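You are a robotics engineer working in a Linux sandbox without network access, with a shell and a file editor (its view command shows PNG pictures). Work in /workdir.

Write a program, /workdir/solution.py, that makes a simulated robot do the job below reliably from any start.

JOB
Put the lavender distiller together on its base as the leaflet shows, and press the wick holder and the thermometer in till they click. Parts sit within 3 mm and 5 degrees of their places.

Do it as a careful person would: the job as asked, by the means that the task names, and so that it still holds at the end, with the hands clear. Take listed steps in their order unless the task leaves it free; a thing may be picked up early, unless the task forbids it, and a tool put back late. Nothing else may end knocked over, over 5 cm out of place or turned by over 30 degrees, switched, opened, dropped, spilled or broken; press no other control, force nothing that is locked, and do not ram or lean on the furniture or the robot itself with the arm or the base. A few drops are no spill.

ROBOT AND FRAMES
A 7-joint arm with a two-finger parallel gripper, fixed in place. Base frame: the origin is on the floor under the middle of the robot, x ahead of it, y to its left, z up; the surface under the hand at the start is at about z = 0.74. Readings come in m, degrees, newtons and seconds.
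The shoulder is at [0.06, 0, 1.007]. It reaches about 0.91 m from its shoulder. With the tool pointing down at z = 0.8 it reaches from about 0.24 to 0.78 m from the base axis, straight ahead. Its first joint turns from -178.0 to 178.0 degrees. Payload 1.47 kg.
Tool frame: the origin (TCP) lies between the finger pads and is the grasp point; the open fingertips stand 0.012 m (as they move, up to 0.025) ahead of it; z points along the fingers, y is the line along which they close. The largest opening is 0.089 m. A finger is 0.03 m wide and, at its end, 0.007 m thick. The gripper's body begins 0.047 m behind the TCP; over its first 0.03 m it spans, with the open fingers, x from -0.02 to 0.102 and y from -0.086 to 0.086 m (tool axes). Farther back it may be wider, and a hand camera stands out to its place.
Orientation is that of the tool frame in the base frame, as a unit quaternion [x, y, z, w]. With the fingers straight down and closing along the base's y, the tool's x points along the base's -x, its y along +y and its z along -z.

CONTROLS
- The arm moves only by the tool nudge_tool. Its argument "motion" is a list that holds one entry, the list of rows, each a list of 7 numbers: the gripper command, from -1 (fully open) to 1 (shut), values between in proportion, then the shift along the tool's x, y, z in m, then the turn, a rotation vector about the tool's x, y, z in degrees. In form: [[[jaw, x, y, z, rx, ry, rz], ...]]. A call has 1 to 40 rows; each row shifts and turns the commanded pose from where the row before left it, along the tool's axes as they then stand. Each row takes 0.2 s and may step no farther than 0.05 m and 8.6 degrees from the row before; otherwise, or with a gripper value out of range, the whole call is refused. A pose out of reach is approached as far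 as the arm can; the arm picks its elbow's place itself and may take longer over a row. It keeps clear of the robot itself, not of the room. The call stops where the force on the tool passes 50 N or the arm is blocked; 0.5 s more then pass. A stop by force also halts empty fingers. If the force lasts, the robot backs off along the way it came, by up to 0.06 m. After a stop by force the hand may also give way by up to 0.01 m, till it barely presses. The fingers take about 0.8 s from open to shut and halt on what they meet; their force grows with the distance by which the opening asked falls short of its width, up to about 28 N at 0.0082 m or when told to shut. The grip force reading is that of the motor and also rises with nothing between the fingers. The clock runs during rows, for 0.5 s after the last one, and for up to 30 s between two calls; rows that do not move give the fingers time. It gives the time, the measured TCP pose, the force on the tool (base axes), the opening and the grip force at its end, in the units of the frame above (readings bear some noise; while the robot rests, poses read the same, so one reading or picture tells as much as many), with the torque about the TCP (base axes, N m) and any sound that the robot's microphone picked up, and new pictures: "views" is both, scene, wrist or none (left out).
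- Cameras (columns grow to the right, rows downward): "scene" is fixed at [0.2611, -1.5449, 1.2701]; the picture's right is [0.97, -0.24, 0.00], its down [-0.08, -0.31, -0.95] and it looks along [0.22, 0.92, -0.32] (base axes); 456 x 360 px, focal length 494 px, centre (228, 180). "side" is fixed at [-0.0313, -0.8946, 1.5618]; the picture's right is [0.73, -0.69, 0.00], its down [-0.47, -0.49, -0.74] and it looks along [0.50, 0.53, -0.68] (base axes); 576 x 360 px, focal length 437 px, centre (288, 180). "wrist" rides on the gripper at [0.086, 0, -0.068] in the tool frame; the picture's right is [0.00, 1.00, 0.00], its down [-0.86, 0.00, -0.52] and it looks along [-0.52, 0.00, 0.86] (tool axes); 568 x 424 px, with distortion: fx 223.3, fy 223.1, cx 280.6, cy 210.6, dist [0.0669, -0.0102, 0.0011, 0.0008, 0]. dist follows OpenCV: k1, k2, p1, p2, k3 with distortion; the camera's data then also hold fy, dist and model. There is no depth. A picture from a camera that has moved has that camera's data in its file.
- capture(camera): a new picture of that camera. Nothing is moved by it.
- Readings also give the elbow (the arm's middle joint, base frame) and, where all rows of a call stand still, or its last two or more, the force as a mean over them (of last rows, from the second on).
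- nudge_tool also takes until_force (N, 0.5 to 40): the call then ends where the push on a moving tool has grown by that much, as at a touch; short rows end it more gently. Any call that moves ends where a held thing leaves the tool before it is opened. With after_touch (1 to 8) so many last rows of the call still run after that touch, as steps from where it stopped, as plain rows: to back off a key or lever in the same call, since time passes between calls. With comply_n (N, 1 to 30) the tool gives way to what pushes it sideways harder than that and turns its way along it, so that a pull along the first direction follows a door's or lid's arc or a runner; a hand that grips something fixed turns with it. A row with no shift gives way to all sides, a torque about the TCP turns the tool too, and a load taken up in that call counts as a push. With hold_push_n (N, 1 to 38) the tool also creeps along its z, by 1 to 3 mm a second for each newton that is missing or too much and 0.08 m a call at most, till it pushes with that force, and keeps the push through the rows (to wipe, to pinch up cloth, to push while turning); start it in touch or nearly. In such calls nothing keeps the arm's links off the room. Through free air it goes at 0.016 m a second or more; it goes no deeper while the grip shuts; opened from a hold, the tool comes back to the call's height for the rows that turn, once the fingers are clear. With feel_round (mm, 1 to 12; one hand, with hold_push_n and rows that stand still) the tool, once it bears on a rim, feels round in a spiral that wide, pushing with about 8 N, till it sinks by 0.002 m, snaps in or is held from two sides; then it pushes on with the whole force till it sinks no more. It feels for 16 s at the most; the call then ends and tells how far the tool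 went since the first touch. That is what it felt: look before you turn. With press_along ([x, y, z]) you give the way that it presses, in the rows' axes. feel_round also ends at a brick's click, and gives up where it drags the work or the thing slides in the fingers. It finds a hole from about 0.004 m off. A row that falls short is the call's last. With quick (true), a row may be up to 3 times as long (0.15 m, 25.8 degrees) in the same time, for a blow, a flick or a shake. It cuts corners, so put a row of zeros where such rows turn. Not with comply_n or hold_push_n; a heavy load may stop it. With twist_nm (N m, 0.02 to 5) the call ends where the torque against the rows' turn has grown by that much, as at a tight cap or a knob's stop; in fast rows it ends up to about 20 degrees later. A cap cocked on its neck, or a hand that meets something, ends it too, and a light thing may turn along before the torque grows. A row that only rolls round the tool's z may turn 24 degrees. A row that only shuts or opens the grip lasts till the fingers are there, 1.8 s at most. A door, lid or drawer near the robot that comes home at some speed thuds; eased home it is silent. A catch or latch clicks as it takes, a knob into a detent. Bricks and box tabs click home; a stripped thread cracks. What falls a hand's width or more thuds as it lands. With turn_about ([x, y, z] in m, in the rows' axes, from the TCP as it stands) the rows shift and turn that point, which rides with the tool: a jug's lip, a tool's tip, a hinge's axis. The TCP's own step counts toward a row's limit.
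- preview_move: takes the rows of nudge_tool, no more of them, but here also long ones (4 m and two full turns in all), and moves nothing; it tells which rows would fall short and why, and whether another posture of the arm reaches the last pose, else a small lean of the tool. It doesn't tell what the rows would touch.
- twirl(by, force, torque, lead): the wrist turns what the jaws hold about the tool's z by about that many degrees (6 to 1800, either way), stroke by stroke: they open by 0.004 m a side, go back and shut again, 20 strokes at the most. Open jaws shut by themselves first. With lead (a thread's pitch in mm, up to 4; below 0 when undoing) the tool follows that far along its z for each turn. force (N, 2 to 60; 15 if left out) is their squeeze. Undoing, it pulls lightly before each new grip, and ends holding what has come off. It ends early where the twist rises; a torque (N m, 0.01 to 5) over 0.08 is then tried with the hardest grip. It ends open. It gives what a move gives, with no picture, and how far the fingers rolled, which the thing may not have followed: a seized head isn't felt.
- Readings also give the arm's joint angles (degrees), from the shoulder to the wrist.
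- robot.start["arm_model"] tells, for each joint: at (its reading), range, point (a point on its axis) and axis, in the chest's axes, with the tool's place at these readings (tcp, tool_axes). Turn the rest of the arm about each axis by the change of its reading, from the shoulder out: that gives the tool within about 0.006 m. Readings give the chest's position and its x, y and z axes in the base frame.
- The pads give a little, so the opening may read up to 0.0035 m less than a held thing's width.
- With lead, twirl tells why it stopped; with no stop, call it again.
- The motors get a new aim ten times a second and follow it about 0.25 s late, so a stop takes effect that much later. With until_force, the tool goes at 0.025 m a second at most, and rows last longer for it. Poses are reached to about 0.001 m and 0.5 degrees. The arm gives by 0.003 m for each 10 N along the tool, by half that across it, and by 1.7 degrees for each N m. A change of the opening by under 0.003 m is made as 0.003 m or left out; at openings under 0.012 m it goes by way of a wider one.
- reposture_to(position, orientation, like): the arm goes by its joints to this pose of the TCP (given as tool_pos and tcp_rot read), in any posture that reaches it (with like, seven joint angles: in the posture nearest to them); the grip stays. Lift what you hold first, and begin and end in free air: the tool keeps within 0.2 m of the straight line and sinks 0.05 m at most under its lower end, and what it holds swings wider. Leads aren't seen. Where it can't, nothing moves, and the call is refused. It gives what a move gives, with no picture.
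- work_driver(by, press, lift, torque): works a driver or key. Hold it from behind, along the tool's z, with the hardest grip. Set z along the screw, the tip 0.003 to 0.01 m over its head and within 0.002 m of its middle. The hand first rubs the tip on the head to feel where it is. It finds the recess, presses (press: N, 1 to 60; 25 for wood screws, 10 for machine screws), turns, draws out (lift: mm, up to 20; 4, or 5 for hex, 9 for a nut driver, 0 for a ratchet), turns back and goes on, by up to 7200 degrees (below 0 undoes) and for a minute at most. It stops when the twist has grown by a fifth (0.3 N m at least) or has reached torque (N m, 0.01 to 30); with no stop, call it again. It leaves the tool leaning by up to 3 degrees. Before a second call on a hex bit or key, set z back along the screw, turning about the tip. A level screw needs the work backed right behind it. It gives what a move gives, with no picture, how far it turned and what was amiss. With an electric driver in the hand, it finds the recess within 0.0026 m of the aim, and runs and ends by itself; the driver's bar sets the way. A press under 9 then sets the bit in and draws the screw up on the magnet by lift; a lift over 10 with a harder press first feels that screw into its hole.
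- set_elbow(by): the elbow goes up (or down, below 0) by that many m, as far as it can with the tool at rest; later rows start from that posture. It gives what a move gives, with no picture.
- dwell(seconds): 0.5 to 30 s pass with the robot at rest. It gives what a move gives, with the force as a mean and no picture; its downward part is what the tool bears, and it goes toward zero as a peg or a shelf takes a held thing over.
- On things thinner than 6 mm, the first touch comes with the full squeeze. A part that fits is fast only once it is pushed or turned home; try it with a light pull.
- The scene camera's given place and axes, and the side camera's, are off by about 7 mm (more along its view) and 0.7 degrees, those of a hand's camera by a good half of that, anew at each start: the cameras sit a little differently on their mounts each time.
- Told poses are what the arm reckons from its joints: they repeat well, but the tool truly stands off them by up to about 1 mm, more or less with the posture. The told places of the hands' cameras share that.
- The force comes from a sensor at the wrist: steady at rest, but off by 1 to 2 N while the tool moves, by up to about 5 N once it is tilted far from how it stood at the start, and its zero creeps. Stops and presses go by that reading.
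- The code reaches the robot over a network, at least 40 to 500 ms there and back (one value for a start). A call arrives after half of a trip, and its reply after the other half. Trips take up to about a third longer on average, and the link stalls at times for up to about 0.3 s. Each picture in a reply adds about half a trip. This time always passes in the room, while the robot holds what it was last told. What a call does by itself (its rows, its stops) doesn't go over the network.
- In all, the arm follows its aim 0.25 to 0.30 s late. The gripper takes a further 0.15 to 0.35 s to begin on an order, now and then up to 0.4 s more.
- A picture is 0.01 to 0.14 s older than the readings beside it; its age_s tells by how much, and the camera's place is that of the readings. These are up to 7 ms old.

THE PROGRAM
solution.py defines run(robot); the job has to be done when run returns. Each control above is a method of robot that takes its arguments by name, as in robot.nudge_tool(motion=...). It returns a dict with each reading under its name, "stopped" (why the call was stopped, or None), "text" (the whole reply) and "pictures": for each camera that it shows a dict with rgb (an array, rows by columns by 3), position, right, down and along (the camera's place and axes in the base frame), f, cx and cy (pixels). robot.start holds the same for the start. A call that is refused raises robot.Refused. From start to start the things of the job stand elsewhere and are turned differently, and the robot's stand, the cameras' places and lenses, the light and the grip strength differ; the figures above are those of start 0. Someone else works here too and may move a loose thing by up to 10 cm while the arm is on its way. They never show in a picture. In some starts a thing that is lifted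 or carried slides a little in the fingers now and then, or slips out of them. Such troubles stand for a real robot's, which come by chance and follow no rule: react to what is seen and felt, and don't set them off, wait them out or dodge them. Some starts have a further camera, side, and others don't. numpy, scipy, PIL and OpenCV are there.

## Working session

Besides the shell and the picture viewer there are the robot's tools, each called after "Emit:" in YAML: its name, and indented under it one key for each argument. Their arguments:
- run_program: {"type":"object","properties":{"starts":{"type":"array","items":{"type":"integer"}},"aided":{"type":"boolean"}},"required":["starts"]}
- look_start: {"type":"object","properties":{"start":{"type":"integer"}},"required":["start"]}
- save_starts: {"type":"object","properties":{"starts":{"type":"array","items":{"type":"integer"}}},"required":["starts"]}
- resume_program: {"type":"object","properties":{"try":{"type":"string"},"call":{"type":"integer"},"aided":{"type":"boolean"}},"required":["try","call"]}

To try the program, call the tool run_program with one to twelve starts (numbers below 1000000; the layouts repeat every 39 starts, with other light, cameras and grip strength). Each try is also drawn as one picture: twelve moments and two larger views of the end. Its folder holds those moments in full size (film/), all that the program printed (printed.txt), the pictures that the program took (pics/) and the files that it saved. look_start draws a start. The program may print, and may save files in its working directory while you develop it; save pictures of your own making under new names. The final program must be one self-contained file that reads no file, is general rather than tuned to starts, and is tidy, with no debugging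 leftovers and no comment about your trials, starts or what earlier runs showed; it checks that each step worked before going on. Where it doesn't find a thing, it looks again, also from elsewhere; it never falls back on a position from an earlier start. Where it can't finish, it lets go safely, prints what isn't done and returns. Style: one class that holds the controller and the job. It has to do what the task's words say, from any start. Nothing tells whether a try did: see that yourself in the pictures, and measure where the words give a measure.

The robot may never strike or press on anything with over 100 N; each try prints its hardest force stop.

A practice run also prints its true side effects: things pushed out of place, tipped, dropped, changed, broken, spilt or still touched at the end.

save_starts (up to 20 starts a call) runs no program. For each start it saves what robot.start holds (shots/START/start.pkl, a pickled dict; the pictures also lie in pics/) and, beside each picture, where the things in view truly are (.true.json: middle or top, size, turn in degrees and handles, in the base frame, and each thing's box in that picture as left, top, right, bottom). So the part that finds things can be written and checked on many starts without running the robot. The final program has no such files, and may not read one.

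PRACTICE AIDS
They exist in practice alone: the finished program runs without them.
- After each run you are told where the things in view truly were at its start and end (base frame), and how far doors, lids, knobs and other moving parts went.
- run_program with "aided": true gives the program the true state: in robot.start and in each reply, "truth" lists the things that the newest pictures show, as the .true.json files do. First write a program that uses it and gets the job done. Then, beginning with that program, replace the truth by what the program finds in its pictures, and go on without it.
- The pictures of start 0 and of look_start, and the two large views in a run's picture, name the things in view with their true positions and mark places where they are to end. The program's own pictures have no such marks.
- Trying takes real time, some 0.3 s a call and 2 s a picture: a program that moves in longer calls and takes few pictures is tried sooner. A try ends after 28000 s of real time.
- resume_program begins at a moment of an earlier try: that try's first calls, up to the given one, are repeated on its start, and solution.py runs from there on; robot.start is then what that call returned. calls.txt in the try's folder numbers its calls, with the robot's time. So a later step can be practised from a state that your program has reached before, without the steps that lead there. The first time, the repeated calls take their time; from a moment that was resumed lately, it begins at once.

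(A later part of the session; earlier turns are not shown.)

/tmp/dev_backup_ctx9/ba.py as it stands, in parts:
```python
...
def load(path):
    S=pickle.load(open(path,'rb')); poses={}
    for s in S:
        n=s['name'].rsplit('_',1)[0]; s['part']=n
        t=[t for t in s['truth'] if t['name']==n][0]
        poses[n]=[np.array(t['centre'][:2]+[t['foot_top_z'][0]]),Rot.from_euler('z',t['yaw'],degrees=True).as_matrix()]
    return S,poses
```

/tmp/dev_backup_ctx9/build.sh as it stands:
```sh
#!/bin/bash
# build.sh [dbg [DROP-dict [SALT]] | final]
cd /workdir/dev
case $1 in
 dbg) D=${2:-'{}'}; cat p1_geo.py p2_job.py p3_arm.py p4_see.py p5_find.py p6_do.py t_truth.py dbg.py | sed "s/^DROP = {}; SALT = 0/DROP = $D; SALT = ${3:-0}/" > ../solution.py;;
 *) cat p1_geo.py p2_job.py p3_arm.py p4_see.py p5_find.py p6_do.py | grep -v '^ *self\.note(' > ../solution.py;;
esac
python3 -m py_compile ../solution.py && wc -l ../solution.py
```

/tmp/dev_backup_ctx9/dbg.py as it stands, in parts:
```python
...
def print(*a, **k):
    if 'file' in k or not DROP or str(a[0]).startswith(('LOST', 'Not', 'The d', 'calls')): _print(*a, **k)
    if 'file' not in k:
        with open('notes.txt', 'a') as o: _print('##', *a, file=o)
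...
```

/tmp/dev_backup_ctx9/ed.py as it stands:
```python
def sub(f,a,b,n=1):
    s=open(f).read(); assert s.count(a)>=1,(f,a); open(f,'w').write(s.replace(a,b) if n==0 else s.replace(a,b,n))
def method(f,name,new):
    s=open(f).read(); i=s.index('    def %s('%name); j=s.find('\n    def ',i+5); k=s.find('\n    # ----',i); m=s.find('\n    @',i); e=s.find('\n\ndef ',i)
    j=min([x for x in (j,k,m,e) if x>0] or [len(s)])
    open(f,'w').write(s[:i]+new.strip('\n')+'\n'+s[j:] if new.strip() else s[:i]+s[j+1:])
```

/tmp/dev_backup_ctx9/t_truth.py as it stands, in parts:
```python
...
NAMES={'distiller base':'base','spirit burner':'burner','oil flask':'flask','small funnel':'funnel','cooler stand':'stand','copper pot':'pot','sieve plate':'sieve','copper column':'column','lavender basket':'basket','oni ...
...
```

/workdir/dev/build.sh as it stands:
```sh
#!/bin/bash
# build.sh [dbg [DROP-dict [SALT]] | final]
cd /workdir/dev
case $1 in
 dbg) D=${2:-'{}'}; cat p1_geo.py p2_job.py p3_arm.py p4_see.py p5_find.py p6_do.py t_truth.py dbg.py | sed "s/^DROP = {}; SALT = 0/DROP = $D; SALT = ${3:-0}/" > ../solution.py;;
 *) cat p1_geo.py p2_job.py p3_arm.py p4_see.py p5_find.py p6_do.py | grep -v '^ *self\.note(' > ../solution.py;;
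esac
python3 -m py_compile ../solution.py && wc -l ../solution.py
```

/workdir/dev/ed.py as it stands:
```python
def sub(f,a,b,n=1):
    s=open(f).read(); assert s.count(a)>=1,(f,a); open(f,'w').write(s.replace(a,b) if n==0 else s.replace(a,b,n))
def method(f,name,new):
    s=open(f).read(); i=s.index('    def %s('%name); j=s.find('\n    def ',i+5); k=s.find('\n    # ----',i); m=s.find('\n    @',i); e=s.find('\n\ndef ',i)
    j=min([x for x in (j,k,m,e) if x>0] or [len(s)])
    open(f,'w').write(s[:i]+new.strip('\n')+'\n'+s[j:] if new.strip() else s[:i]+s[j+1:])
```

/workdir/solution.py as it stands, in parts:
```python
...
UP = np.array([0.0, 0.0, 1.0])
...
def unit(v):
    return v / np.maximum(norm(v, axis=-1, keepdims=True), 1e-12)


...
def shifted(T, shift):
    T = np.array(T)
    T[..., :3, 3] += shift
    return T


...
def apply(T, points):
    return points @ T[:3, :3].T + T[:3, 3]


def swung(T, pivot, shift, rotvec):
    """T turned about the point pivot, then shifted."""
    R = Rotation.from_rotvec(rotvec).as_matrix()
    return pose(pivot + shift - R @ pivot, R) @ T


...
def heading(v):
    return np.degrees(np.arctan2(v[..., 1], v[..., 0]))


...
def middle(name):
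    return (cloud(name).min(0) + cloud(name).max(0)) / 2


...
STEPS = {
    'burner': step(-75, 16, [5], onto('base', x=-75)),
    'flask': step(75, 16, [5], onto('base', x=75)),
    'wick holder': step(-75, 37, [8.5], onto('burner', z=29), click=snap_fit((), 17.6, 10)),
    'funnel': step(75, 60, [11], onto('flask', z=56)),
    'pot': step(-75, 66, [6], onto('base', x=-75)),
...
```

```bash
cd /workdir/dev; cat t_truth.py; python3 - <<'EOF'
import pickle
L=pickle.load(open('/workdir/runs/024_start60/log.pkl','rb'))
print(type(L),len(L))
for e in L[::-1]:
    if isinstance(e[2],dict) and e[2].get('truth'):
        for t in e[2]['truth'][:3]: print(t)
        break
EOF
ls /workdir/runs/025_start141; tail -3 /workdir/runs/025_start141/calls.txt
```

```text
import numpy as np
NAMES={'distiller base':'base','spirit burner':'burner','oil flask':'flask','small funnel':'funnel','cooler stand':'stand','copper pot':'pot','sieve plate':'sieve','copper column':'column','lavender basket':'basket','onion helmet':'helmet','cooling bucket':'bucket','copper worm':'worm','bucket lid':'lid','swan neck':'swan neck','wick holder':'wick holder','thermometer':'thermometer'}
def true_poses(things):
    out={}
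    for t in things:
        if t['name'] not in NAMES: continue
        n=NAMES[t['name']]; yaw=t['yaw']; tilt=t['tilt']
        if tilt>20 and n=='wick holder': yaw+=180
        T=turn('z',yaw)@turn('y',tilt)
        mid=np.array([0,0,middle(n)[2]]) if n!='swan neck' else np.array([0,0,.054])
        T[:3,3]=np.array(t['centre'])-T[:3,:3]@mid
        if tilt==0 and abs(t['foot_top_z'][0]-T[2,3])<.002: T[2,3]=t['foot_top_z'][0]
        out[n]=T
    return out
def with_fixtures(out):
    if 'thermometer' in out: out['rack']=raised(out['thermometer'],-.010)@pose((-.0828,0,0))
    if 'swan neck' in out: out['cradle']=raised(out['swan neck'],-.006)
    return out
<class 'tuple'> 2
calls.txt
film
film.png
pics
printed.txt
solution.py
425 726.6 s reposture_to
426 726.6 s capture
427 728.4 s nudge_toolTraceback (most recent call last):
  File "<stdin>", line 5, in <module>
KeyError: 2
```

View /workdir/runs/025_start141/film.png

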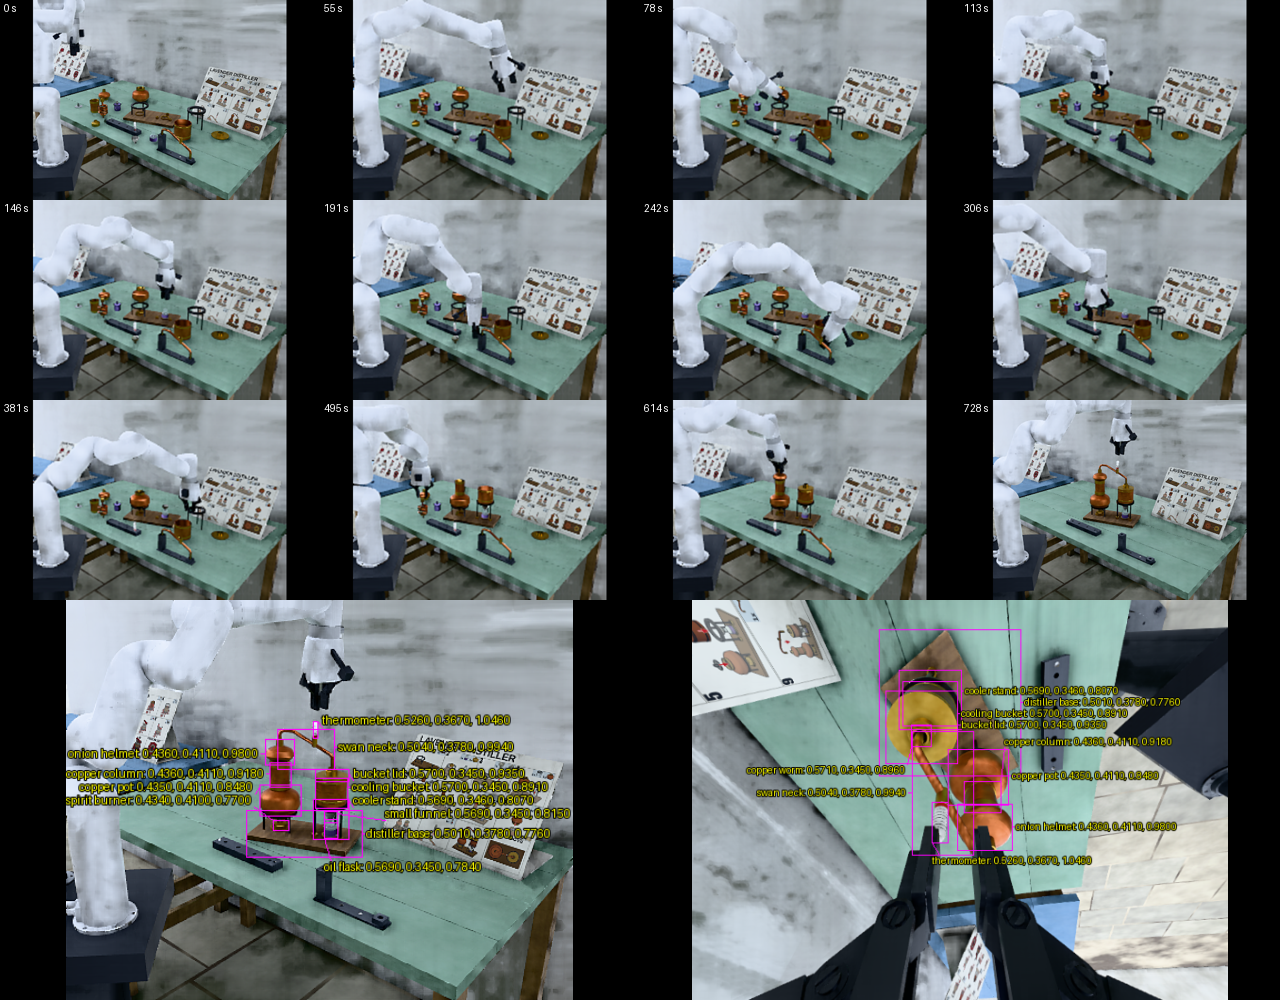

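```bash
cd /workdir/dev; sed -n 70,140p dbg.py; python3 - <<'EOF'
import pickle
L=pickle.load(open('/workdir/runs/024_start60/log.pkl','rb'))
print([type(x) for x in L])
for e in L[1][::-1]:
    if isinstance(e[2],dict) and e[2].get('truth'):
        for t in e[2]['truth'][:3]: print(t)
        break
EOF
```

```text
        except Trouble as e:
            s.tries[name] += 1
            if s.tries[name] > 5: raise Lost('DBG ABORT ' + str(e))
            raise
        if s.robot.n > 1800: raise Lost('DBG ABORT calls')
    def assemble(s):
        try: Distiller.assemble(s)
        except Lost as e:
            if not DROP or 'calls' in str(e): raise
            print('LOST', e, '-> table mode'); s.table_mode = True
            for name in s.left()[1:]:
                s.picked = False
                for k in range(8):
                    try:
                        if not s.picked: s.advance(name)
                    except Trouble as t: print(t)
                    except Lost as t: print('LOST', t); break
        except Trouble: raise
        except Exception: traceback.print_exc(); raise
    def install(s, name):
        if not s.table_mode: return Distiller.install(s, name)
        if name in s.drops: s.fall()
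        s.picked = True; print('table ok', name); s.set_down(s.origin[None])
    def lower(s, target, entry):
        if s.load in s.drops: s.fall()
        return Distiller.lower(s, target, entry)
    def call(s, control, **kw):
        ok = Distiller.call(s, control, **kw)
        if s.load and s.load in s.drops and control == 'reposture_to':
            s.aim = pose(kw['position'], Rotation.from_quat(kw['orientation']).as_matrix())
            if s.rng.random() < .5: s.fall(s.rng.choice([.02, .035]))
        elif s.load and s.load in s.drops and control == 'capture' and s.rng.random() < .15: s.fall()
        return ok
    def fall(s, speed=0):
        name = s.load; s.drops.discard(name)
        d = polar(-speed, heading(s.aim[:3, 3]) + s.rng.choice([-70, 70])); loc = d @ s.aim[:3, :3]
        jaw = 1 - 2 * min(s.grasp.width + .02, OPEN) / OPEN
        h = apply(s.tool @ s.held, cloud(name))[:, 2].min() - TABLE
        s.robot.nudge_tool(motion=[[[jaw, *map(float, loc), 0, 0, 0]] * 3 + [[jaw, 0, 0, 0, 0, 0, 0]] * 4 + [[1, 0, 0, 0, 0, 0, 0]] * 7]); s.aim = shifted(s.aim, 3 * d)
        print('DROP', name, 'n', s.robot.n, 'h %.0f' % (h * 1e3), 'speed', speed, 'at', s.aim[:2, 3] * 1e3, 'base dist %.0f' % (norm((s.aim - s.at['base'])[:2, 3]) * 1e3))
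        Distiller.call(s, 'dwell', seconds=.5)
        print('DROP FAILED', name)
def run(robot):
    tap = Tap(robot); D = Dev(tap); t = time.time()
    try: D.run()
    except Exception: traceback.print_exc()
    print('calls', tap.n, 'pics', tap.pics, 'real %.0f' % (time.time() - t), 'cpu %.0f' % time.process_time(), 'sim', D.state['time'], 'eye', *diff(np.eye(4), D.eye))
    pickle.dump((robot.start, tap.log), open('log.pkl', 'wb')); pickle.dump(([n for n in tap.notes if n[4] is not None], D.eye, D.ground), open('notes.pkl', 'wb'))
[<class 'dict'>, <class 'list'>]
{'name': 'distiller base', 'centre': [0.56, 0.369, 0.776], 'size': [0.29, 0.15, 0.072], 'yaw': -144.0, 'tilt': 0, 'foot_top_z': [0.74, 0.812]}
{'name': 'spirit burner', 'centre': [0.621, 0.413, 0.77], 'size': [0.044, 0.044, 0.029], 'yaw': -28.0, 'tilt': 0, 'foot_top_z': [0.756, 0.785]}
{'name': 'oil flask', 'centre': [0.499, 0.325, 0.784], 'size': [0.036, 0.036, 0.056], 'yaw': 93.0, 'tilt': 0, 'foot_top_z': [0.756, 0.812]}
```

```bash
cd /workdir/dev; cat > t_end.py <<'EOF'
"""t_end.py RUNGLOB... : end offsets of each part (mm) from its place on the base / on its bearer"""
import pickle,sys,glob,numpy as np
exec(open('t_truth.py').read().split('def true_poses')[0])
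X={'burner':-75,'flask':75,'wick holder':-75,'funnel':75,'pot':-75,'stand':75,'sieve':-75,'bucket':75,'column':-75,'worm':75,'basket':-75,'lid':75,'helmet':-75,'swan neck':0,'thermometer':24}
Z={'burner':770,'flask':784,'wick holder':789,'funnel':815,'pot':848,'stand':807,'sieve':889,'bucket':891,'column':918,'worm':896,'basket':934,'lid':935,'helmet':980,'swan neck':994,'thermometer':1046}
P={'wick holder':'burner','funnel':'flask','sieve':'pot','bucket':'stand','column':'pot','worm':'bucket','basket':'column','lid':'bucket','helmet':'column','swan neck':'helmet','thermometer':'swan neck'}
def offsets(tr):
    b=tr['base']; a=np.radians(b['yaw']); ex=np.array([np.cos(a),np.sin(a)])
    return {n:(np.array(tr[n]['centre'][:2])-b['centre'][:2])*1e3-X[n]*ex for n in X if n in tr}
if __name__=='__main__':
    A={n:[] for n in X}; B={n:[] for n in X}; RAD={n:[] for n in X}
    print(' '*14+' '.join('%5s'%n[:5] for n in X))
    for d in [d for g in sys.argv[1:] for d in sorted(glob.glob('/workdir/runs/'+g))]:
        try:
            if 'assembled' not in open(d+'/printed.txt').read(): continue
            st,L=pickle.load(open(d+'/log.pkl','rb'))
        except FileNotFoundError: continue
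        tr={}
        for e in L:
            if isinstance(e[2],dict):
                for t in e[2].get('truth') or []:
                    if t['name'] in NAMES: tr[NAMES[t['name']]]=t
        o=offsets(tr); out=np.array(tr['base']['centre'][:2])-[.06,0]; out/=np.linalg.norm(out)
        print('%-13s'%d.split('/')[-1],' '.join('%5.1f'%np.linalg.norm(o[n]) for n in X),'tilt',max(tr[n]['tilt'] for n in X),'dz',max(abs(round(tr[n]['centre'][2]*1e3-Z[n])) for n in X), 'swan yaw',(tr['swan neck']['yaw']-tr['base']['yaw']+180)%360-180)
        for n in X:
            if np.linalg.norm(o[n])<10:
                A[n].append(np.linalg.norm(o[n])); B[n].append(np.linalg.norm(o[n]-o.get(P.get(n),0))); RAD[n].append([o[n]@out,o[n]@[-out[1],out[0]]])
    print('%-13s'%'rms base',' '.join('%5.1f'%np.sqrt(np.mean(np.square(A[n]))) for n in X))
    print('%-13s'%'max base',' '.join('%5.1f'%np.max(A[n]) for n in X))
    print('%-13s'%'rms parent',' '.join('%5.1f'%np.sqrt(np.mean(np.square(B[n]))) for n in X))
    print('%-13s'%'max parent',' '.join('%5.1f'%np.max(B[n]) for n in X))
    print('%-13s'%'mean outward',' '.join('%5.1f'%np.mean(RAD[n],0)[0] for n in X))
    print('%-13s'%'mean left',' '.join('%5.1f'%np.mean(RAD[n],0)[1] for n in X))
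EOF
python3 t_end.py '020_*' '021_*' '022_*' '023_*' '024_*'
```

```text
              burne flask wick  funne   pot stand sieve bucke colum  worm baske   lid helme swan  therm
020_start16     1.1   1.3   1.1   1.3   1.4   0.9   2.3   0.9   2.3   1.4   2.9   1.4   1.4   2.2   0.7 tilt 2 dz 0 swan yaw 0.0
020_start17     0.8   1.0   0.8   0.8   0.7   0.8   1.6   0.8   0.7   0.5   0.7   0.5   0.7   0.0   0.7 tilt 0 dz 0 swan yaw 0.0
020_start18     0.6   0.6   0.6   0.8   1.4   0.6   1.4   0.8   1.4   0.6   2.0   0.6   1.4   1.4   1.5 tilt 0 dz 1 swan yaw -1.0
020_start4      0.9   0.2   0.9   1.1   0.2   0.2   0.2   1.2   0.2   1.2   0.9   1.5   0.8   2.0   1.3 tilt 0 dz 0 swan yaw 0.0
020_start8      1.4   0.2   1.4   1.2   0.2   0.2   0.9   1.2   1.2   1.2   0.2   1.6   0.9   1.0   1.6 tilt 0 dz 0 swan yaw 0.0
022_start20     0.5   0.8   0.5   0.8   0.8   0.7   0.5   0.7   1.5   0.9   1.5   0.7   0.5   1.0   1.5 tilt 0 dz 0 swan yaw 0.0
022_start23     1.0   1.0   1.0   1.0   1.0   0.0   2.2   0.0   1.0   0.0   1.0   0.0   2.2   1.4   2.0 tilt 1 dz 0 swan yaw 0.0
022_start27     1.2   1.2   1.2   1.2   0.2   0.2   1.2   1.2   0.9   2.2   1.4   2.4   1.2   2.2   2.0 tilt 1 dz 0 swan yaw 0.0
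023_start28     0.6   0.6   0.6   1.4   0.9   0.5   0.5   0.6   0.9   0.6   0.6   0.6   0.9   1.0   2.1 tilt 1 dz 0 swan yaw 0.0
023_start30     1.1   0.7   1.1   1.2   0.3   0.7   1.0   0.3   1.0   0.3   2.4   0.7   1.3   1.0   1.2 tilt 0 dz 0 swan yaw 0.0
023_start33     0.4   0.6   0.4   1.2   1.7   0.6   2.5   1.1   1.7   1.1   2.6   1.1   2.6   2.2   1.8 tilt 1 dz 0 swan yaw 1.0
023_start34     1.3   0.3   1.3   0.3   0.3   0.3   0.3   0.3   1.1   0.3   1.1   0.3   0.3   1.0   1.2 tilt 1 dz 0 swan yaw 0.0
023_start36     0.9   1.4   0.9   1.4   2.0   0.2   2.9   0.2   2.0   1.2   3.0   0.2   3.0   2.2   2.5 tilt 0 dz 0 swan yaw 1.0
023_start37     0.5   1.8   0.5   1.8   2.1   0.9   2.8   1.8   2.8   1.8   2.4   1.8   2.4   2.2   2.5 tilt 1 dz 0 swan yaw 0.0
024_start41     1.6   0.6   1.6   1.2   0.6   0.4   1.2   0.4   1.1   1.1   2.0   1.1   2.0   2.0   3.2 tilt 1 dz 0 swan yaw 0.0
024_start42     0.3   1.4   0.3   0.7   0.9   0.7   1.1   1.1   0.3   1.9   0.3   1.9   1.2   1.4   3.0 tilt 0 dz 0 swan yaw 0.0
024_start46     0.9   0.9   0.9   1.0   0.5   0.9   1.3   0.6   1.3   0.6   2.3   0.9   1.3   1.0   1.7 tilt 1 dz 0 swan yaw -1.0
024_start51     1.5   1.0   1.5   1.0   2.0   1.0   2.3   1.4   1.0   1.4   2.3   1.0   1.0   1.0   2.0 tilt 1 dz 0 swan yaw 0.0
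024_start60     0.3   0.3   0.3   0.3   0.3   0.3   1.3   1.3   0.3   0.3   1.3   0.3   1.3   0.0   1.1 tilt 1 dz 0 swan yaw -1.0
024_start64     1.2   0.7   1.2   0.7   0.3   1.0   1.2   0.3   0.7   0.7   0.3   0.7   0.3   1.4   1.2 tilt 0 dz 0 swan yaw 0.0
024_start65     1.0   0.0   1.0   0.0   0.0   0.0   1.0   0.0   1.0   0.0   0.0   1.0   1.4   1.0   1.5 tilt 0 dz 0 swan yaw 0.0
024_start68     0.1   0.9   0.1   1.3   0.1   0.1   1.5   0.9   1.0   0.9   0.1   0.9   1.5   1.0   2.4 tilt 0 dz 0 swan yaw 0.0
024_start70     1.9   0.6   1.9   1.6   1.0   0.6   1.9   1.0   1.7   0.6   1.7   0.6   1.7   2.0   2.2 tilt 0 dz 0 swan yaw -1.0
024_start71     0.9   0.9   0.9   0.9   0.5   0.6   0.9   0.6   0.9   1.4   1.6   1.4   1.6   1.4   2.4 tilt 0 dz 0 swan yaw 0.0
rms base        1.0   0.9   1.0   1.1   1.0   0.6   1.6   0.9   1.3   1.1   1.7   1.1   1.5   1.5   1.9
max base        1.9   1.8   1.9   1.8   2.1   1.0   2.9   1.8   2.8   2.2   3.0   2.4   3.0   2.2   3.2
rms parent      1.0   0.9   0.0   0.7   1.0   0.6   1.1   0.9   0.8   0.8   0.9   0.9   1.0   0.8   1.1
max parent      1.9   1.8   0.0   1.0   2.1   1.0   1.4   1.4   1.0   1.4   1.4   1.4   1.4   1.3   1.6
mean outward    0.4   0.1   0.4  -0.0   0.2   0.1   0.9   0.1   0.3   0.4   0.5   0.5   0.5   0.4   0.6
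mean left      -0.1   0.1  -0.1  -0.0  -0.1   0.1  -0.1   0.2  -0.1   0.1  -0.0   0.2  -0.2  -0.1  -0.2
```

```bash
cd /workdir/dev; cat > t_acc.py <<'EOF'
import pickle,sys,glob,numpy as np,types
exec(open('/workdir/solution.py').read())
import __main__
from t_end import offsets,NAMES,X,P
np.set_printoptions(precision=1,suppress=True,linewidth=220,sign=' ')
rows=[]
for d in [d for g in sys.argv[1:] for d in sorted(glob.glob('/workdir/runs/'+g))]:
    try:
        if 'assembled' not in open(d+'/printed.txt').read(): continue
        st,L=pickle.load(open(d+'/log.pkl','rb')); N=pickle.load(open(d+'/notes.pkl','rb'))[0]
    except FileNotFoundError: continue
    tr={}
    for e in L:
        if isinstance(e[2],dict):
            for t in e[2].get('truth') or []:
                if t['name'] in NAMES: tr[NAMES[t['name']]]=t
    del L
    o=offsets(tr); placed={n[2]:n for n in N if n[1]=='placed'}
    last=[n for n in N if n[1]=='placed'][-1][4]
    c=np.array(tr['base']['centre'][:2]); out=unit(c-[.06,0]); R=np.array([out,[-out[1],out[0]]])
    for n in X:
        if n not in placed: continue
        goal,free,q=placed[n][3]; at=placed[n][4]
        nom=(at['base']@STEPS[n].place)[:2,3]
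        g=(goal[:2,3]-nom)*1e3; rel=(at[n][:2,3]-nom)*1e3
        s=(last[n][:2,3]-(last['base']@STEPS[n].place)[:2,3])*1e3
        t=o[n]
        if n=='thermometer': a=np.radians(tr['base']['yaw']); t=t-1.5*np.array([np.cos(a),np.sin(a)])
        rows.append((d.split('/')[-1],n,R@g,R@rel,R@s,R@t,R@((at['base'][:2,3]-c)*1e3),R@((apply(free,middle(n))-apply(at['base']@STEPS[n].place,middle(n)))[:2]*1e3)))
pickle.dump(rows,open('/tmp/acc.pkl','wb'))
for r in rows:
    if r[0] in ('023_start37','023_start36','020_start16','024_start41'): print('%-12s %-12s'%r[:2],'aim',r[2],'left',r[3],'seen',r[4],'free',r[7],'true',r[5],'base err',r[6])
print()
rms=lambda a: np.sqrt(np.mean(np.sum(np.square(a),1)))
for n in X:
    g,rel,s,t,b,f=[np.array([r[k] for r in rows if r[1]==n]) for k in range(2,8)]
    print('%-12s'%n,'aim %.2f left-aim %.2f seen %.2f true %.2f true-aim %.2f true-left %.2f true-seen %.2f true-free %.2f'%(rms(g),rms(rel-g),rms(s),rms(t),rms(t-g),rms(t-rel),rms(t-s),rms(t-f)),'mean aim',g.mean(0),'left-aim',(rel-g).mean(0),'true-aim',(t-g).mean(0),'true-seen',(t-s).mean(0))
EOF
python3 t_acc.py '020_*' '022_*' '023_*' '024_*'
```

```text
020_start16  burner       aim [ 0.  0.] left [ 0.6  0.2] seen [ 0.6  0.6] free [ 0.7  0.7] true [-0.3  1.1] base err [ 0.3  1.6]
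020_start16  flask        aim [ 0.  0.] left [-0.9  0.1] seen [-0.6  0.1] free [ 0.3 -0.2] true [-1.1  0.7] base err [ 0.1  1.4]
020_start16  wick holder  aim [ 0.4  0.5] left [ 0.4  0.7] seen [ 0.4  0.7] free [-0.3  0.2] true [-0.3  1.1] base err [ 0.3  1.6]
020_start16  funnel       aim [-0.4  0.3] left [ 0.5  0.2] seen [ 0.3  0.7] free [-0.2  0.8] true [-1.1  0.7] base err [ 0.3  1.5]
020_start16  pot          aim [-0.   0.1] left [ 1.   0.5] seen [ 0.3  1.1] free [ 0.1  0.4] true [ 0.7  1.3] base err [ 0.3  1.6]
020_start16  stand        aim [ 0.  0.] left [-0.  -0.2] seen [-0.1 -0.1] free [-0.1  0.1] true [-0.9 -0.3] base err [ 0.4  1.5]
020_start16  sieve        aim [ 0.4  1.2] left [-0.9  0.7] seen [ 0.3  1.9] free [ 0.   2.2] true [ 0.5  2.2] base err [ 0.3  1.6]
020_start16  bucket       aim [-0. -0.] left [ 0.2 -0.2] seen [ 1.5  0.6] free [ 0.9  0.6] true [-0.1  0.9] base err [ 0.3  1.6]
020_start16  column       aim [ 0.6  1.4] left [ 1.3  1.4] seen [ 1.1  1.6] free [ 0.4  1.5] true [ 0.5  2.2] base err [ 0.4  1.7]
020_start16  worm         aim [ 1.4  0.2] left [ 1.5  0.2] seen [ 0.8  0.8] free [ 2.2  0.3] true [ 0.9  1.1] base err [ 0.3  1.7]
020_start16  basket       aim [ 0.7  1.4] left [ 1.3  1.8] seen [ 1.8  2.6] free [ 1.4  2.6] true [ 1.5  2.4] base err [ 0.4  1.6]
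020_start16  lid          aim [ 2.   0.8] left [ 1.6  0.7] seen [ 2.   1.1] free [ 1.8  1.2] true [ 0.9  1.1] base err [ 0.4  1.3]
020_start16  helmet       aim [ 0.9  1.6] left [ 1.3  2. ] seen [ 1.3  2.2] free [ 1.2  2.7] true [ 0.7  1.3] base err [ 0.4  1.5]
020_start16  swan neck    aim [ 1.3  1.6] left [ 2.   1.3] seen [ 1.7  1.2] free [ 1.6  1.3] true [ 1.8  1.4] base err [ 0.3  1.5]
020_start16  thermometer  aim [ 2.1  2.1] left [ 2.9  1.9] seen [ 2.9  1.9] free [ 2.5  2.2] true [ 0.4  1.6] base err [ 0.2  1.6]
023_start36  burner       aim [-0.  0.] left [-0.2  0. ] seen [ 0.4  0.9] free [ 0.   0.1] true [ 0.7 -0.6] base err [-0.2 -1. ]
023_start36  flask        aim [-0. -0.] left [ 0.1 -0. ] seen [-0.  -0.2] free [ 0.5 -0.2] true [ 1.4 -0.4] base err [-0.5 -1. ]
023_start36  wick holder  aim [ 0.4  0.1] left [ 0.6  0. ] seen [ 0.2  0. ] free [ 1.1 -0.3] true [ 0.7 -0.6] base err [-0.3 -0.3]
023_start36  funnel       aim [ 0.4 -0.3] left [ 0.5  0.2] seen [ 0.6  0. ] free [ 1.8 -0.8] true [ 1.4 -0.4] base err [-0.3 -0.6]
023_start36  pot          aim [-0.   0.1] left [ 0.2 -0.2] seen [ 0.2 -0.7] free [ 0.1 -0.8] true [ 0.5 -2. ] base err [-0.4 -0.7]
023_start36  stand        aim [ 0.   0.1] left [ 0.5 -0.2] seen [ 0.2 -0.4] free [ 0.6 -0.5] true [-0.  -0.2] base err [-0.7 -0.4]
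023_start36  sieve        aim [ 0.4 -0.2] left [ 0.6  0.2] seen [ 1.4 -0.5] free [ 3.  -1.2] true [ 1.9 -2.1] base err [-0.7 -0.7]
023_start36  bucket       aim [ 0.7 -0.5] left [ 0.5 -0.6] seen [ 0.8 -0.5] free [ 0.5 -0.1] true [-0.  -0.2] base err [-0.3 -0.6]
023_start36  column       aim [ 0.9 -0.4] left [ 1.1 -0.7] seen [ 1.  -1.4] free [ 1.3 -0.9] true [ 0.5 -2. ] base err [-0.5 -0.8]
023_start36  worm         aim [ 0.9 -0.5] left [ 0.7 -0.4] seen [ 0.1 -0.5] free [ 1.  -0.9] true [ 0.6 -1. ] base err [-0.3 -0.8]
023_start36  basket       aim [ 0.9 -1.1] left [ 1.9 -1.1] seen [ 1.1 -1.6] free [ 1.5 -1.5] true [ 1.1 -2.8] base err [-0.4 -0.7]
023_start36  lid          aim [ 0.1 -0.7] left [ 1.  -0.7] seen [ 0.4 -1.5] free [ 0.6 -1.1] true [-0.  -0.2] base err [ 0. -1.]
023_start36  helmet       aim [ 1.1 -1.2] left [ 1.9 -1.1] seen [ 1.4 -1. ] free [ 1.8 -1.3] true [ 1.1 -2.8] base err [ 0.  -0.8]
023_start36  swan neck    aim [ 0.6 -1.3] left [ 1.6 -1.4] seen [ 0.8 -1.8] free [ 0.5 -2.1] true [ 0.5 -2.2] base err [-0.2 -0.8]
023_start36  thermometer  aim [ 0.6 -1.2] left [ 0.3 -0.9] seen [ 0.3 -0.9] free [ 0.5 -1.3] true [-0.2 -1.9] base err [-0.3 -0.6]
023_start37  burner       aim [ 0.1  0. ] left [ 0.2  0.6] seen [-0.   0.5] free [ 0.2  0.2] true [ 0.5  0.1] base err [ 1.2 -1.3]
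023_start37  flask        aim [ 0.1 -0.1] left [ 0.3  0.2] seen [ 0.  -0.6] free [ 1.3 -0.6] true [ 1.7 -0.5] base err [ 1.1 -1.7]
023_start37  wick holder  aim [-0.   0.1] left [-0.2 -0. ] seen [ 0.4  0.1] free [ 0.8 -0. ] true [ 0.5  0.1] base err [ 1.2 -1.2]
023_start37  funnel       aim [ 0.5 -0.8] left [ 0.9 -0.3] seen [ 0.8 -0.9] free [ 0.5 -1.3] true [ 1.1 -1.3] base err [ 1.1 -1.6]
023_start37  pot          aim [ 0.5  0.2] left [ 0.8  0.1] seen [-0.1 -0.9] free [ 0.8 -0.7] true [ 0.  -2.1] base err [ 1.3 -1.4]
023_start37  stand        aim [ 0.1  0. ] left [ 1. -0.] seen [-0.1 -0.1] free [ 0.3 -0.2] true [ 0.9  0.1] base err [ 1.  -1.5]
023_start37  sieve        aim [ 1.  -1.1] left [ 1.  -0.8] seen [ 0.1 -1.2] free [ 1.7 -1.8] true [ 0.8 -2.7] base err [ 1.  -1.6]
023_start37  bucket       aim [ 0.6 -0.6] left [ 0.9 -0.6] seen [ 1.2 -0.5] free [ 1.4 -0.4] true [ 1.7 -0.5] base err [ 1.1 -1.3]
023_start37  column       aim [ 0.8 -1.2] left [ 1.1 -0.9] seen [ 0.9 -1.4] free [ 0.9 -1.4] true [ 0.8 -2.7] base err [ 1.3 -1.4]
023_start37  worm         aim [ 1.2 -0.1] left [ 2.1  0.2] seen [ 1.3  0.1] free [ 1.4 -0.3] true [ 1.1 -1.3] base err [ 1.4 -1.9]
023_start37  basket       aim [ 0.8 -1.3] left [ 1.9 -0.9] seen [ 1.8 -1.2] free [ 1.8 -0.6] true [ 1.4 -1.9] base err [ 1.4 -1.7]
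023_start37  lid          aim [ 0.8 -0.6] left [ 0.2 -0.3] seen [ 0.2 -0.9] free [-0.  -0.9] true [ 1.1 -1.3] base err [ 1.4 -1.6]
023_start37  helmet       aim [ 0.4 -1.7] left [ 0.8 -0.9] seen [ 1.7 -1.5] free [ 1.4 -1.8] true [ 1.4 -1.9] base err [ 1.2 -1.6]
023_start37  swan neck    aim [ 0.8 -1. ] left [ 1.2 -1. ] seen [ 1.4 -1.8] free [ 1.1 -1.4] true [ 1. -2.] base err [ 1.2 -1.7]
023_start37  thermometer  aim [ 1.3 -1. ] left [ 0.9 -0.2] seen [ 0.9 -0.2] free [ 0.5 -0.8] true [ 1.  -0.6] base err [ 1.2 -1.7]
024_start41  burner       aim [-0.  0.] left [ 0.4  0.6] seen [ 0.1  0.1] free [ 0.9  0.7] true [ 1.6  0.1] base err [-0.6 -0.2]
024_start41  flask        aim [ 0.  0.] left [ 0.5 -0. ] seen [-0.5 -0.6] free [ 0.4 -0.3] true [-0.6 -0.1] base err [-0.5 -0.4]
024_start41  wick holder  aim [ 0.2  0.6] left [-0.3  0.5] seen [-0.2  0.1] free [ 0.2  0.7] true [ 1.6  0.1] base err [-0.2 -0.2]
024_start41  funnel       aim [-0.6 -0.4] left [-0.5 -0.8] seen [-0.5 -1.4] free [-1.  -0.9] true [-0.6 -1.1] base err [ 0.2 -0.2]
024_start41  pot          aim [ 0.4  0.2] left [ 0.3  0.3] seen [-0.  -0.2] free [-0.3  0. ] true [ 0.6  0.1] base err [ 0.4 -0.3]
024_start41  stand        aim [ 0.1  0.1] left [ 0.6 -0.3] seen [ 0.  -0.8] free [ 0.3 -0.2] true [ 0.4 -0. ] base err [ 0.1 -0.1]
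024_start41  sieve        aim [ 0.9  0.4] left [ 1.1  0.5] seen [ 0.9  0.5] free [ 1.3  1.3] true [ 0.6  1.1] base err [ 0.1  0.1]
024_start41  bucket       aim [ 0.6  0.2] left [ 0.9  0.5] seen [ 1.3 -0.1] free [ 1.2  0.3] true [ 0.4 -0. ] base err [-0.  -0.1]
024_start41  column       aim [ 0.9  0.3] left [ 1.8  0.7] seen [ 1.3 -0.2] free [ 1.4  0.2] true [ 0.6 -0.9] base err [ 0.1  0. ]
024_start41  worm         aim [ 0.6  0.4] left [ 1.   0.2] seen [ 1.3 -0.7] free [ 0.7  0.2] true [ 0.4 -1. ] base err [ 0.2 -0.3]
024_start41  basket       aim [ 0.9  0.1] left [ 1.2  0.7] seen [ 0.9 -0.7] free [ 0.8 -1.6] true [ 0.7 -1.9] base err [-0.   0.1]
024_start41  lid          aim [ 0.5 -0.1] left [ 1.4  0.1] seen [ 1.1 -0.6] free [ 0.7 -0.3] true [ 0.4 -1. ] base err [-0.1 -0.3]
024_start41  helmet       aim [ 1.   0.2] left [ 2.   0.3] seen [ 1.7 -0.2] free [ 1.5  0.3] true [ 0.7 -1.9] base err [-0.2 -0. ]
024_start41  swan neck    aim [ 0.5 -0.4] left [ 0.6 -1.5] seen [ 0.7 -0.7] free [ 0.7 -1.5] true [ 0. -2.] base err [ 0.   0.2]
024_start41  thermometer  aim [ 0.7 -1.6] left [ 0.7 -1.5] seen [ 0.7 -1.5] free [ 1.6 -0.9] true [ 1.1 -1.5] base err [-0.2  0.3]

burner       aim 0.07 left-aim 0.62 seen 0.83 true 1.02 true-aim 1.03 true-left 1.16 true-seen 1.04 true-free 0.99 mean aim [-0.  0.] left-aim [ 0.3  0.2] true-aim [ 0.4 -0.2] true-seen [-0.2 -0.3]
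flask        aim 0.05 left-aim 0.67 seen 0.90 true 0.90 true-aim 0.88 true-left 0.94 true-seen 1.05 true-free 1.30 mean aim [ 0.  0.] left-aim [ 0.4  0.1] true-aim [ 0.1  0.1] true-seen [-0.1  0.1]
wick holder  aim 0.72 left-aim 0.52 seen 0.85 true 1.02 true-aim 0.93 true-left 0.99 true-seen 0.82 true-free 0.86 mean aim [ 0.5  0.1] left-aim [-0.2 -0. ] true-aim [-0.1 -0.3] true-seen [-0.  -0.1]
funnel       aim 0.85 left-aim 0.64 seen 1.16 true 1.08 true-aim 1.07 true-left 1.44 true-seen 1.17 true-free 1.16 mean aim [ 0.5  0. ] left-aim [ 0.5 -0.1] true-aim [-0.5 -0. ] true-seen [-0.6  0.1]
pot          aim 0.34 left-aim 0.52 seen 0.88 true 1.03 true-aim 1.09 true-left 1.08 true-seen 0.86 true-free 0.84 mean aim [ 0.2  0.1] left-aim [ 0.3 -0. ] true-aim [-0.  -0.2] true-seen [-0.1  0. ]
stand        aim 0.09 left-aim 0.67 seen 0.62 true 0.62 true-aim 0.62 true-left 0.87 true-seen 0.85 true-free 0.90 mean aim [ 0.1  0. ] left-aim [ 0.3 -0.1] true-aim [-0.   0.1] true-seen [ 0.1  0.2]
sieve        aim 0.97 left-aim 0.70 seen 1.50 true 1.60 true-aim 1.12 true-left 1.52 true-seen 1.37 true-free 1.84 mean aim [ 0.6 -0. ] left-aim [ 0.  -0.1] true-aim [ 0.3 -0. ] true-seen [-0.1  0. ]
bucket       aim 0.64 left-aim 0.43 seen 1.20 true 0.90 true-aim 1.04 true-left 0.99 true-seen 1.21 true-free 1.13 mean aim [ 0.4 -0.1] left-aim [ 0.   0.1] true-aim [-0.3  0.3] true-seen [-0.9  0.2]
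column       aim 1.15 left-aim 0.60 seen 1.41 true 1.32 true-aim 1.17 true-left 1.45 true-seen 1.04 true-free 1.05 mean aim [ 0.8 -0. ] left-aim [ 0.4  0.1] true-aim [-0.5 -0.1] true-seen [-0.6 -0.1]
worm         aim 1.08 left-aim 0.92 seen 1.60 true 1.08 true-aim 1.10 true-left 1.54 true-seen 1.36 true-free 1.59 mean aim [ 0.9  0.1] left-aim [ 0.6 -0.1] true-aim [-0.5  0.1] true-seen [-0.9  0. ]
basket       aim 1.25 left-aim 0.75 seen 1.79 true 1.70 true-aim 1.13 true-left 1.35 true-seen 1.20 true-free 1.69 mean aim [ 0.7 -0. ] left-aim [ 0.4  0.1] true-aim [-0.2  0. ] true-seen [-0.6  0. ]
lid          aim 1.45 left-aim 0.75 seen 1.44 true 1.13 true-aim 1.22 true-left 1.29 true-seen 1.20 true-free 1.20 mean aim [ 1.  0.] left-aim [ 0.  -0.1] true-aim [-0.6  0.1] true-seen [-0.4  0.3]
helmet       aim 1.40 left-aim 0.62 seen 1.83 true 1.53 true-aim 1.25 true-left 1.39 true-seen 1.33 true-free 1.49 mean aim [ 0.8 -0.1] left-aim [ 0.4  0.1] true-aim [-0.3 -0.1] true-seen [-0.8 -0.3]
swan neck    aim 1.42 left-aim 0.94 seen 2.14 true 1.53 true-aim 1.16 true-left 1.49 true-seen 1.64 true-free 1.84 mean aim [ 1.  -0.1] left-aim [ 0.4 -0.2] true-aim [-0.5 -0.1] true-seen [-1.  0.]
thermometer  aim 2.05 left-aim 0.56 seen 2.02 true 1.28 true-aim 1.68 true-left 1.63 true-seen 1.63 true-free 2.28 mean aim [ 1.5 -0.1] left-aim [-0.1  0. ] true-aim [-1.2  0.3] true-seen [-1.1  0.2]
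```

```bash
cd /workdir/dev; cat > t_acc2.py <<'EOF'
import pickle,numpy as np
rows=pickle.load(open('/tmp/acc.pkl','rb')); D={(r[0],r[1]):r for r in rows}; runs=sorted({r[0] for r in rows})
G={'wick holder':['burner'],'funnel':['flask'],'sieve':['pot'],'bucket':['stand'],'column':['pot'],'worm':['bucket'],'basket':['column'],'lid':['worm'],'helmet':['column'],'swan neck':['helmet','worm'],'thermometer':['swan neck']}
rms=lambda a: np.sqrt(np.mean(np.sum(np.square(a),1)))
for n,ps in G.items():
    rs=[r for r in runs if (r,n) in D and all((r,p) in D for p in ps)]
    g=np.array([D[r,n][2] for r in rs]); t=np.array([D[r,n][5] for r in rs]); tp=np.array([np.mean([D[r,p][5] for p in ps],0) for r in rs])
    print('%-12s'%n,'parent true - w*aim:',' '.join('%.2f'%rms(tp-w*g) for w in (1,.75,.5,.25,0)),' | child-parent:',' '.join('%.2f'%rms(t-(1-w)*g-tp) for w in (1,.75,.5,.25,0)),' mean child-parent',(t-tp).mean(0).round(2))
EOF
python3 t_acc2.py; cd /workdir/runs; for n in burner flask "wick holder" funnel pot stand sieve bucket column worm basket lid helmet "swan neck" thermometer; do echo "$n: $(cat 023_*/notes.txt 024_*/notes.txt | grep -c "sink $n") sinks / $(cat 023_*/notes.txt 024_*/notes.txt | grep -c "placed $n") placed"; done
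```

```text
wick holder  parent true - w*aim: 0.93 0.90 0.90 0.95 1.02  | child-parent: 0.00 0.18 0.36 0.54 0.72  mean child-parent [0. 0.]
funnel       parent true - w*aim: 0.96 0.87 0.83 0.84 0.90  | child-parent: 0.74 0.74 0.81 0.92 1.06  mean child-parent [-0.17 -0.1 ]
sieve        parent true - w*aim: 1.03 0.94 0.91 0.94 1.03  | child-parent: 1.06 0.93 0.85 0.83 0.89  mean child-parent [0.71 0.05]
bucket       parent true - w*aim: 0.72 0.64 0.59 0.58 0.62  | child-parent: 0.89 0.92 0.98 1.06 1.15  mean child-parent [0.06 0.11]
column       parent true - w*aim: 1.02 0.89 0.85 0.90 1.03  | child-parent: 0.84 0.84 0.93 1.10 1.30  mean child-parent [0.14 0.02]
worm         parent true - w*aim: 1.13 0.97 0.87 0.85 0.90  | child-parent: 0.76 0.74 0.82 0.96 1.16  mean child-parent [ 0.27 -0.08]
basket       parent true - w*aim: 0.95 0.91 0.96 1.11 1.32  | child-parent: 0.94 0.88 0.93 1.07 1.28  mean child-parent [0.24 0.12]
lid          parent true - w*aim: 1.15 0.94 0.84 0.90 1.08  | child-parent: 0.65 0.75 0.99 1.28 1.60  mean child-parent [0.08 0.03]
helmet       parent true - w*aim: 1.03 0.93 0.95 1.09 1.32  | child-parent: 0.98 1.03 1.18 1.40 1.67  mean child-parent [ 0.23 -0.1 ]
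swan neck    parent true - w*aim: 0.97 0.82 0.81 0.95 1.18  | child-parent: 0.68 0.68 0.84 1.09 1.39  mean child-parent [-0.02 -0.1 ]
thermometer  parent true - w*aim: 1.68 1.38 1.24 1.29 1.53  | child-parent: 0.92 1.13 1.50 1.93 2.40  mean child-parent [-0.15  0.35]
burner: 19 sinks / 19 placed
flask: 26 sinks / 19 placed
wick holder: 49 sinks / 17 placed
funnel: 17 sinks / 17 placed
pot: 17 sinks / 17 placed
stand: 32 sinks / 18 placed
sieve: 19 sinks / 17 placed
bucket: 17 sinks / 17 placed
column: 17 sinks / 17 placed
worm: 17 sinks / 17 placed
basket: 19 sinks / 17 placed
lid: 31 sinks / 17 placed
helmet: 21 sinks / 16 placed
swan neck: 25 sinks / 16 placed
thermometer: 17 sinks / 16 placed
```

```bash
cd /workdir/dev; cp ../solution.py /workdir/dev/final_v1.py; cat > e4.py <<'EOF'
exec(open('ed.py').read())
method('p3_arm.py','goal','''
    def goal(self, name):
        """Where a part belongs, given how the parts that take it stand.

        It follows them only in part, within the play of the joint, so that errors do not add up along the stack.
        """
        T, guides = self.at['base'] @ STEPS[name].place, STEPS[name].guides
        pairs = np.array([(apply(self.at[on], at), apply(T, own)) for on, at, own in guides if on in self.at])
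        if len(pairs) == 2:
            theirs, ours = heading(pairs[1] - pairs[0])
            T = swung(T, T[:3, 3], 0, UP * np.radians(theirs - ours))
        offset = (pairs[:, 0] - pairs[:, 1]).mean(0) * [1, 1, 0] if len(pairs) else np.zeros(3)
        return shifted(T, offset - unit(offset) * min(norm(offset) / 2, 0.0009))
''')
EOF
python3 e4.py; sed -i "s/'thermometer':24}/'thermometer':25.5}/" t_end.py; sed -i "/if n=='thermometer': a=np.radians/d" t_acc.py; tail -15 p3_arm.py; ./build.sh dbg
```

```text
                return way[-1]
        return None

    def goal(self, name):
        """Where a part belongs, given how the parts that take it stand.

        It follows them only in part, within the play of the joint, so that errors do not add up along the stack.
        """
        T, guides = self.at['base'] @ STEPS[name].place, STEPS[name].guides
        pairs = np.array([(apply(self.at[on], at), apply(T, own)) for on, at, own in guides if on in self.at])
        if len(pairs) == 2:
            theirs, ours = heading(pairs[1] - pairs[0])
            T = swung(T, T[:3, 3], 0, UP * np.radians(theirs - ours))
        offset = (pairs[:, 0] - pairs[:, 1]).mean(0) * [1, 1, 0] if len(pairs) else np.zeros(3)
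        return shifted(T, offset - unit(offset) * min(norm(offset) / 2, 0.0009))
1971 ../solution.py
```

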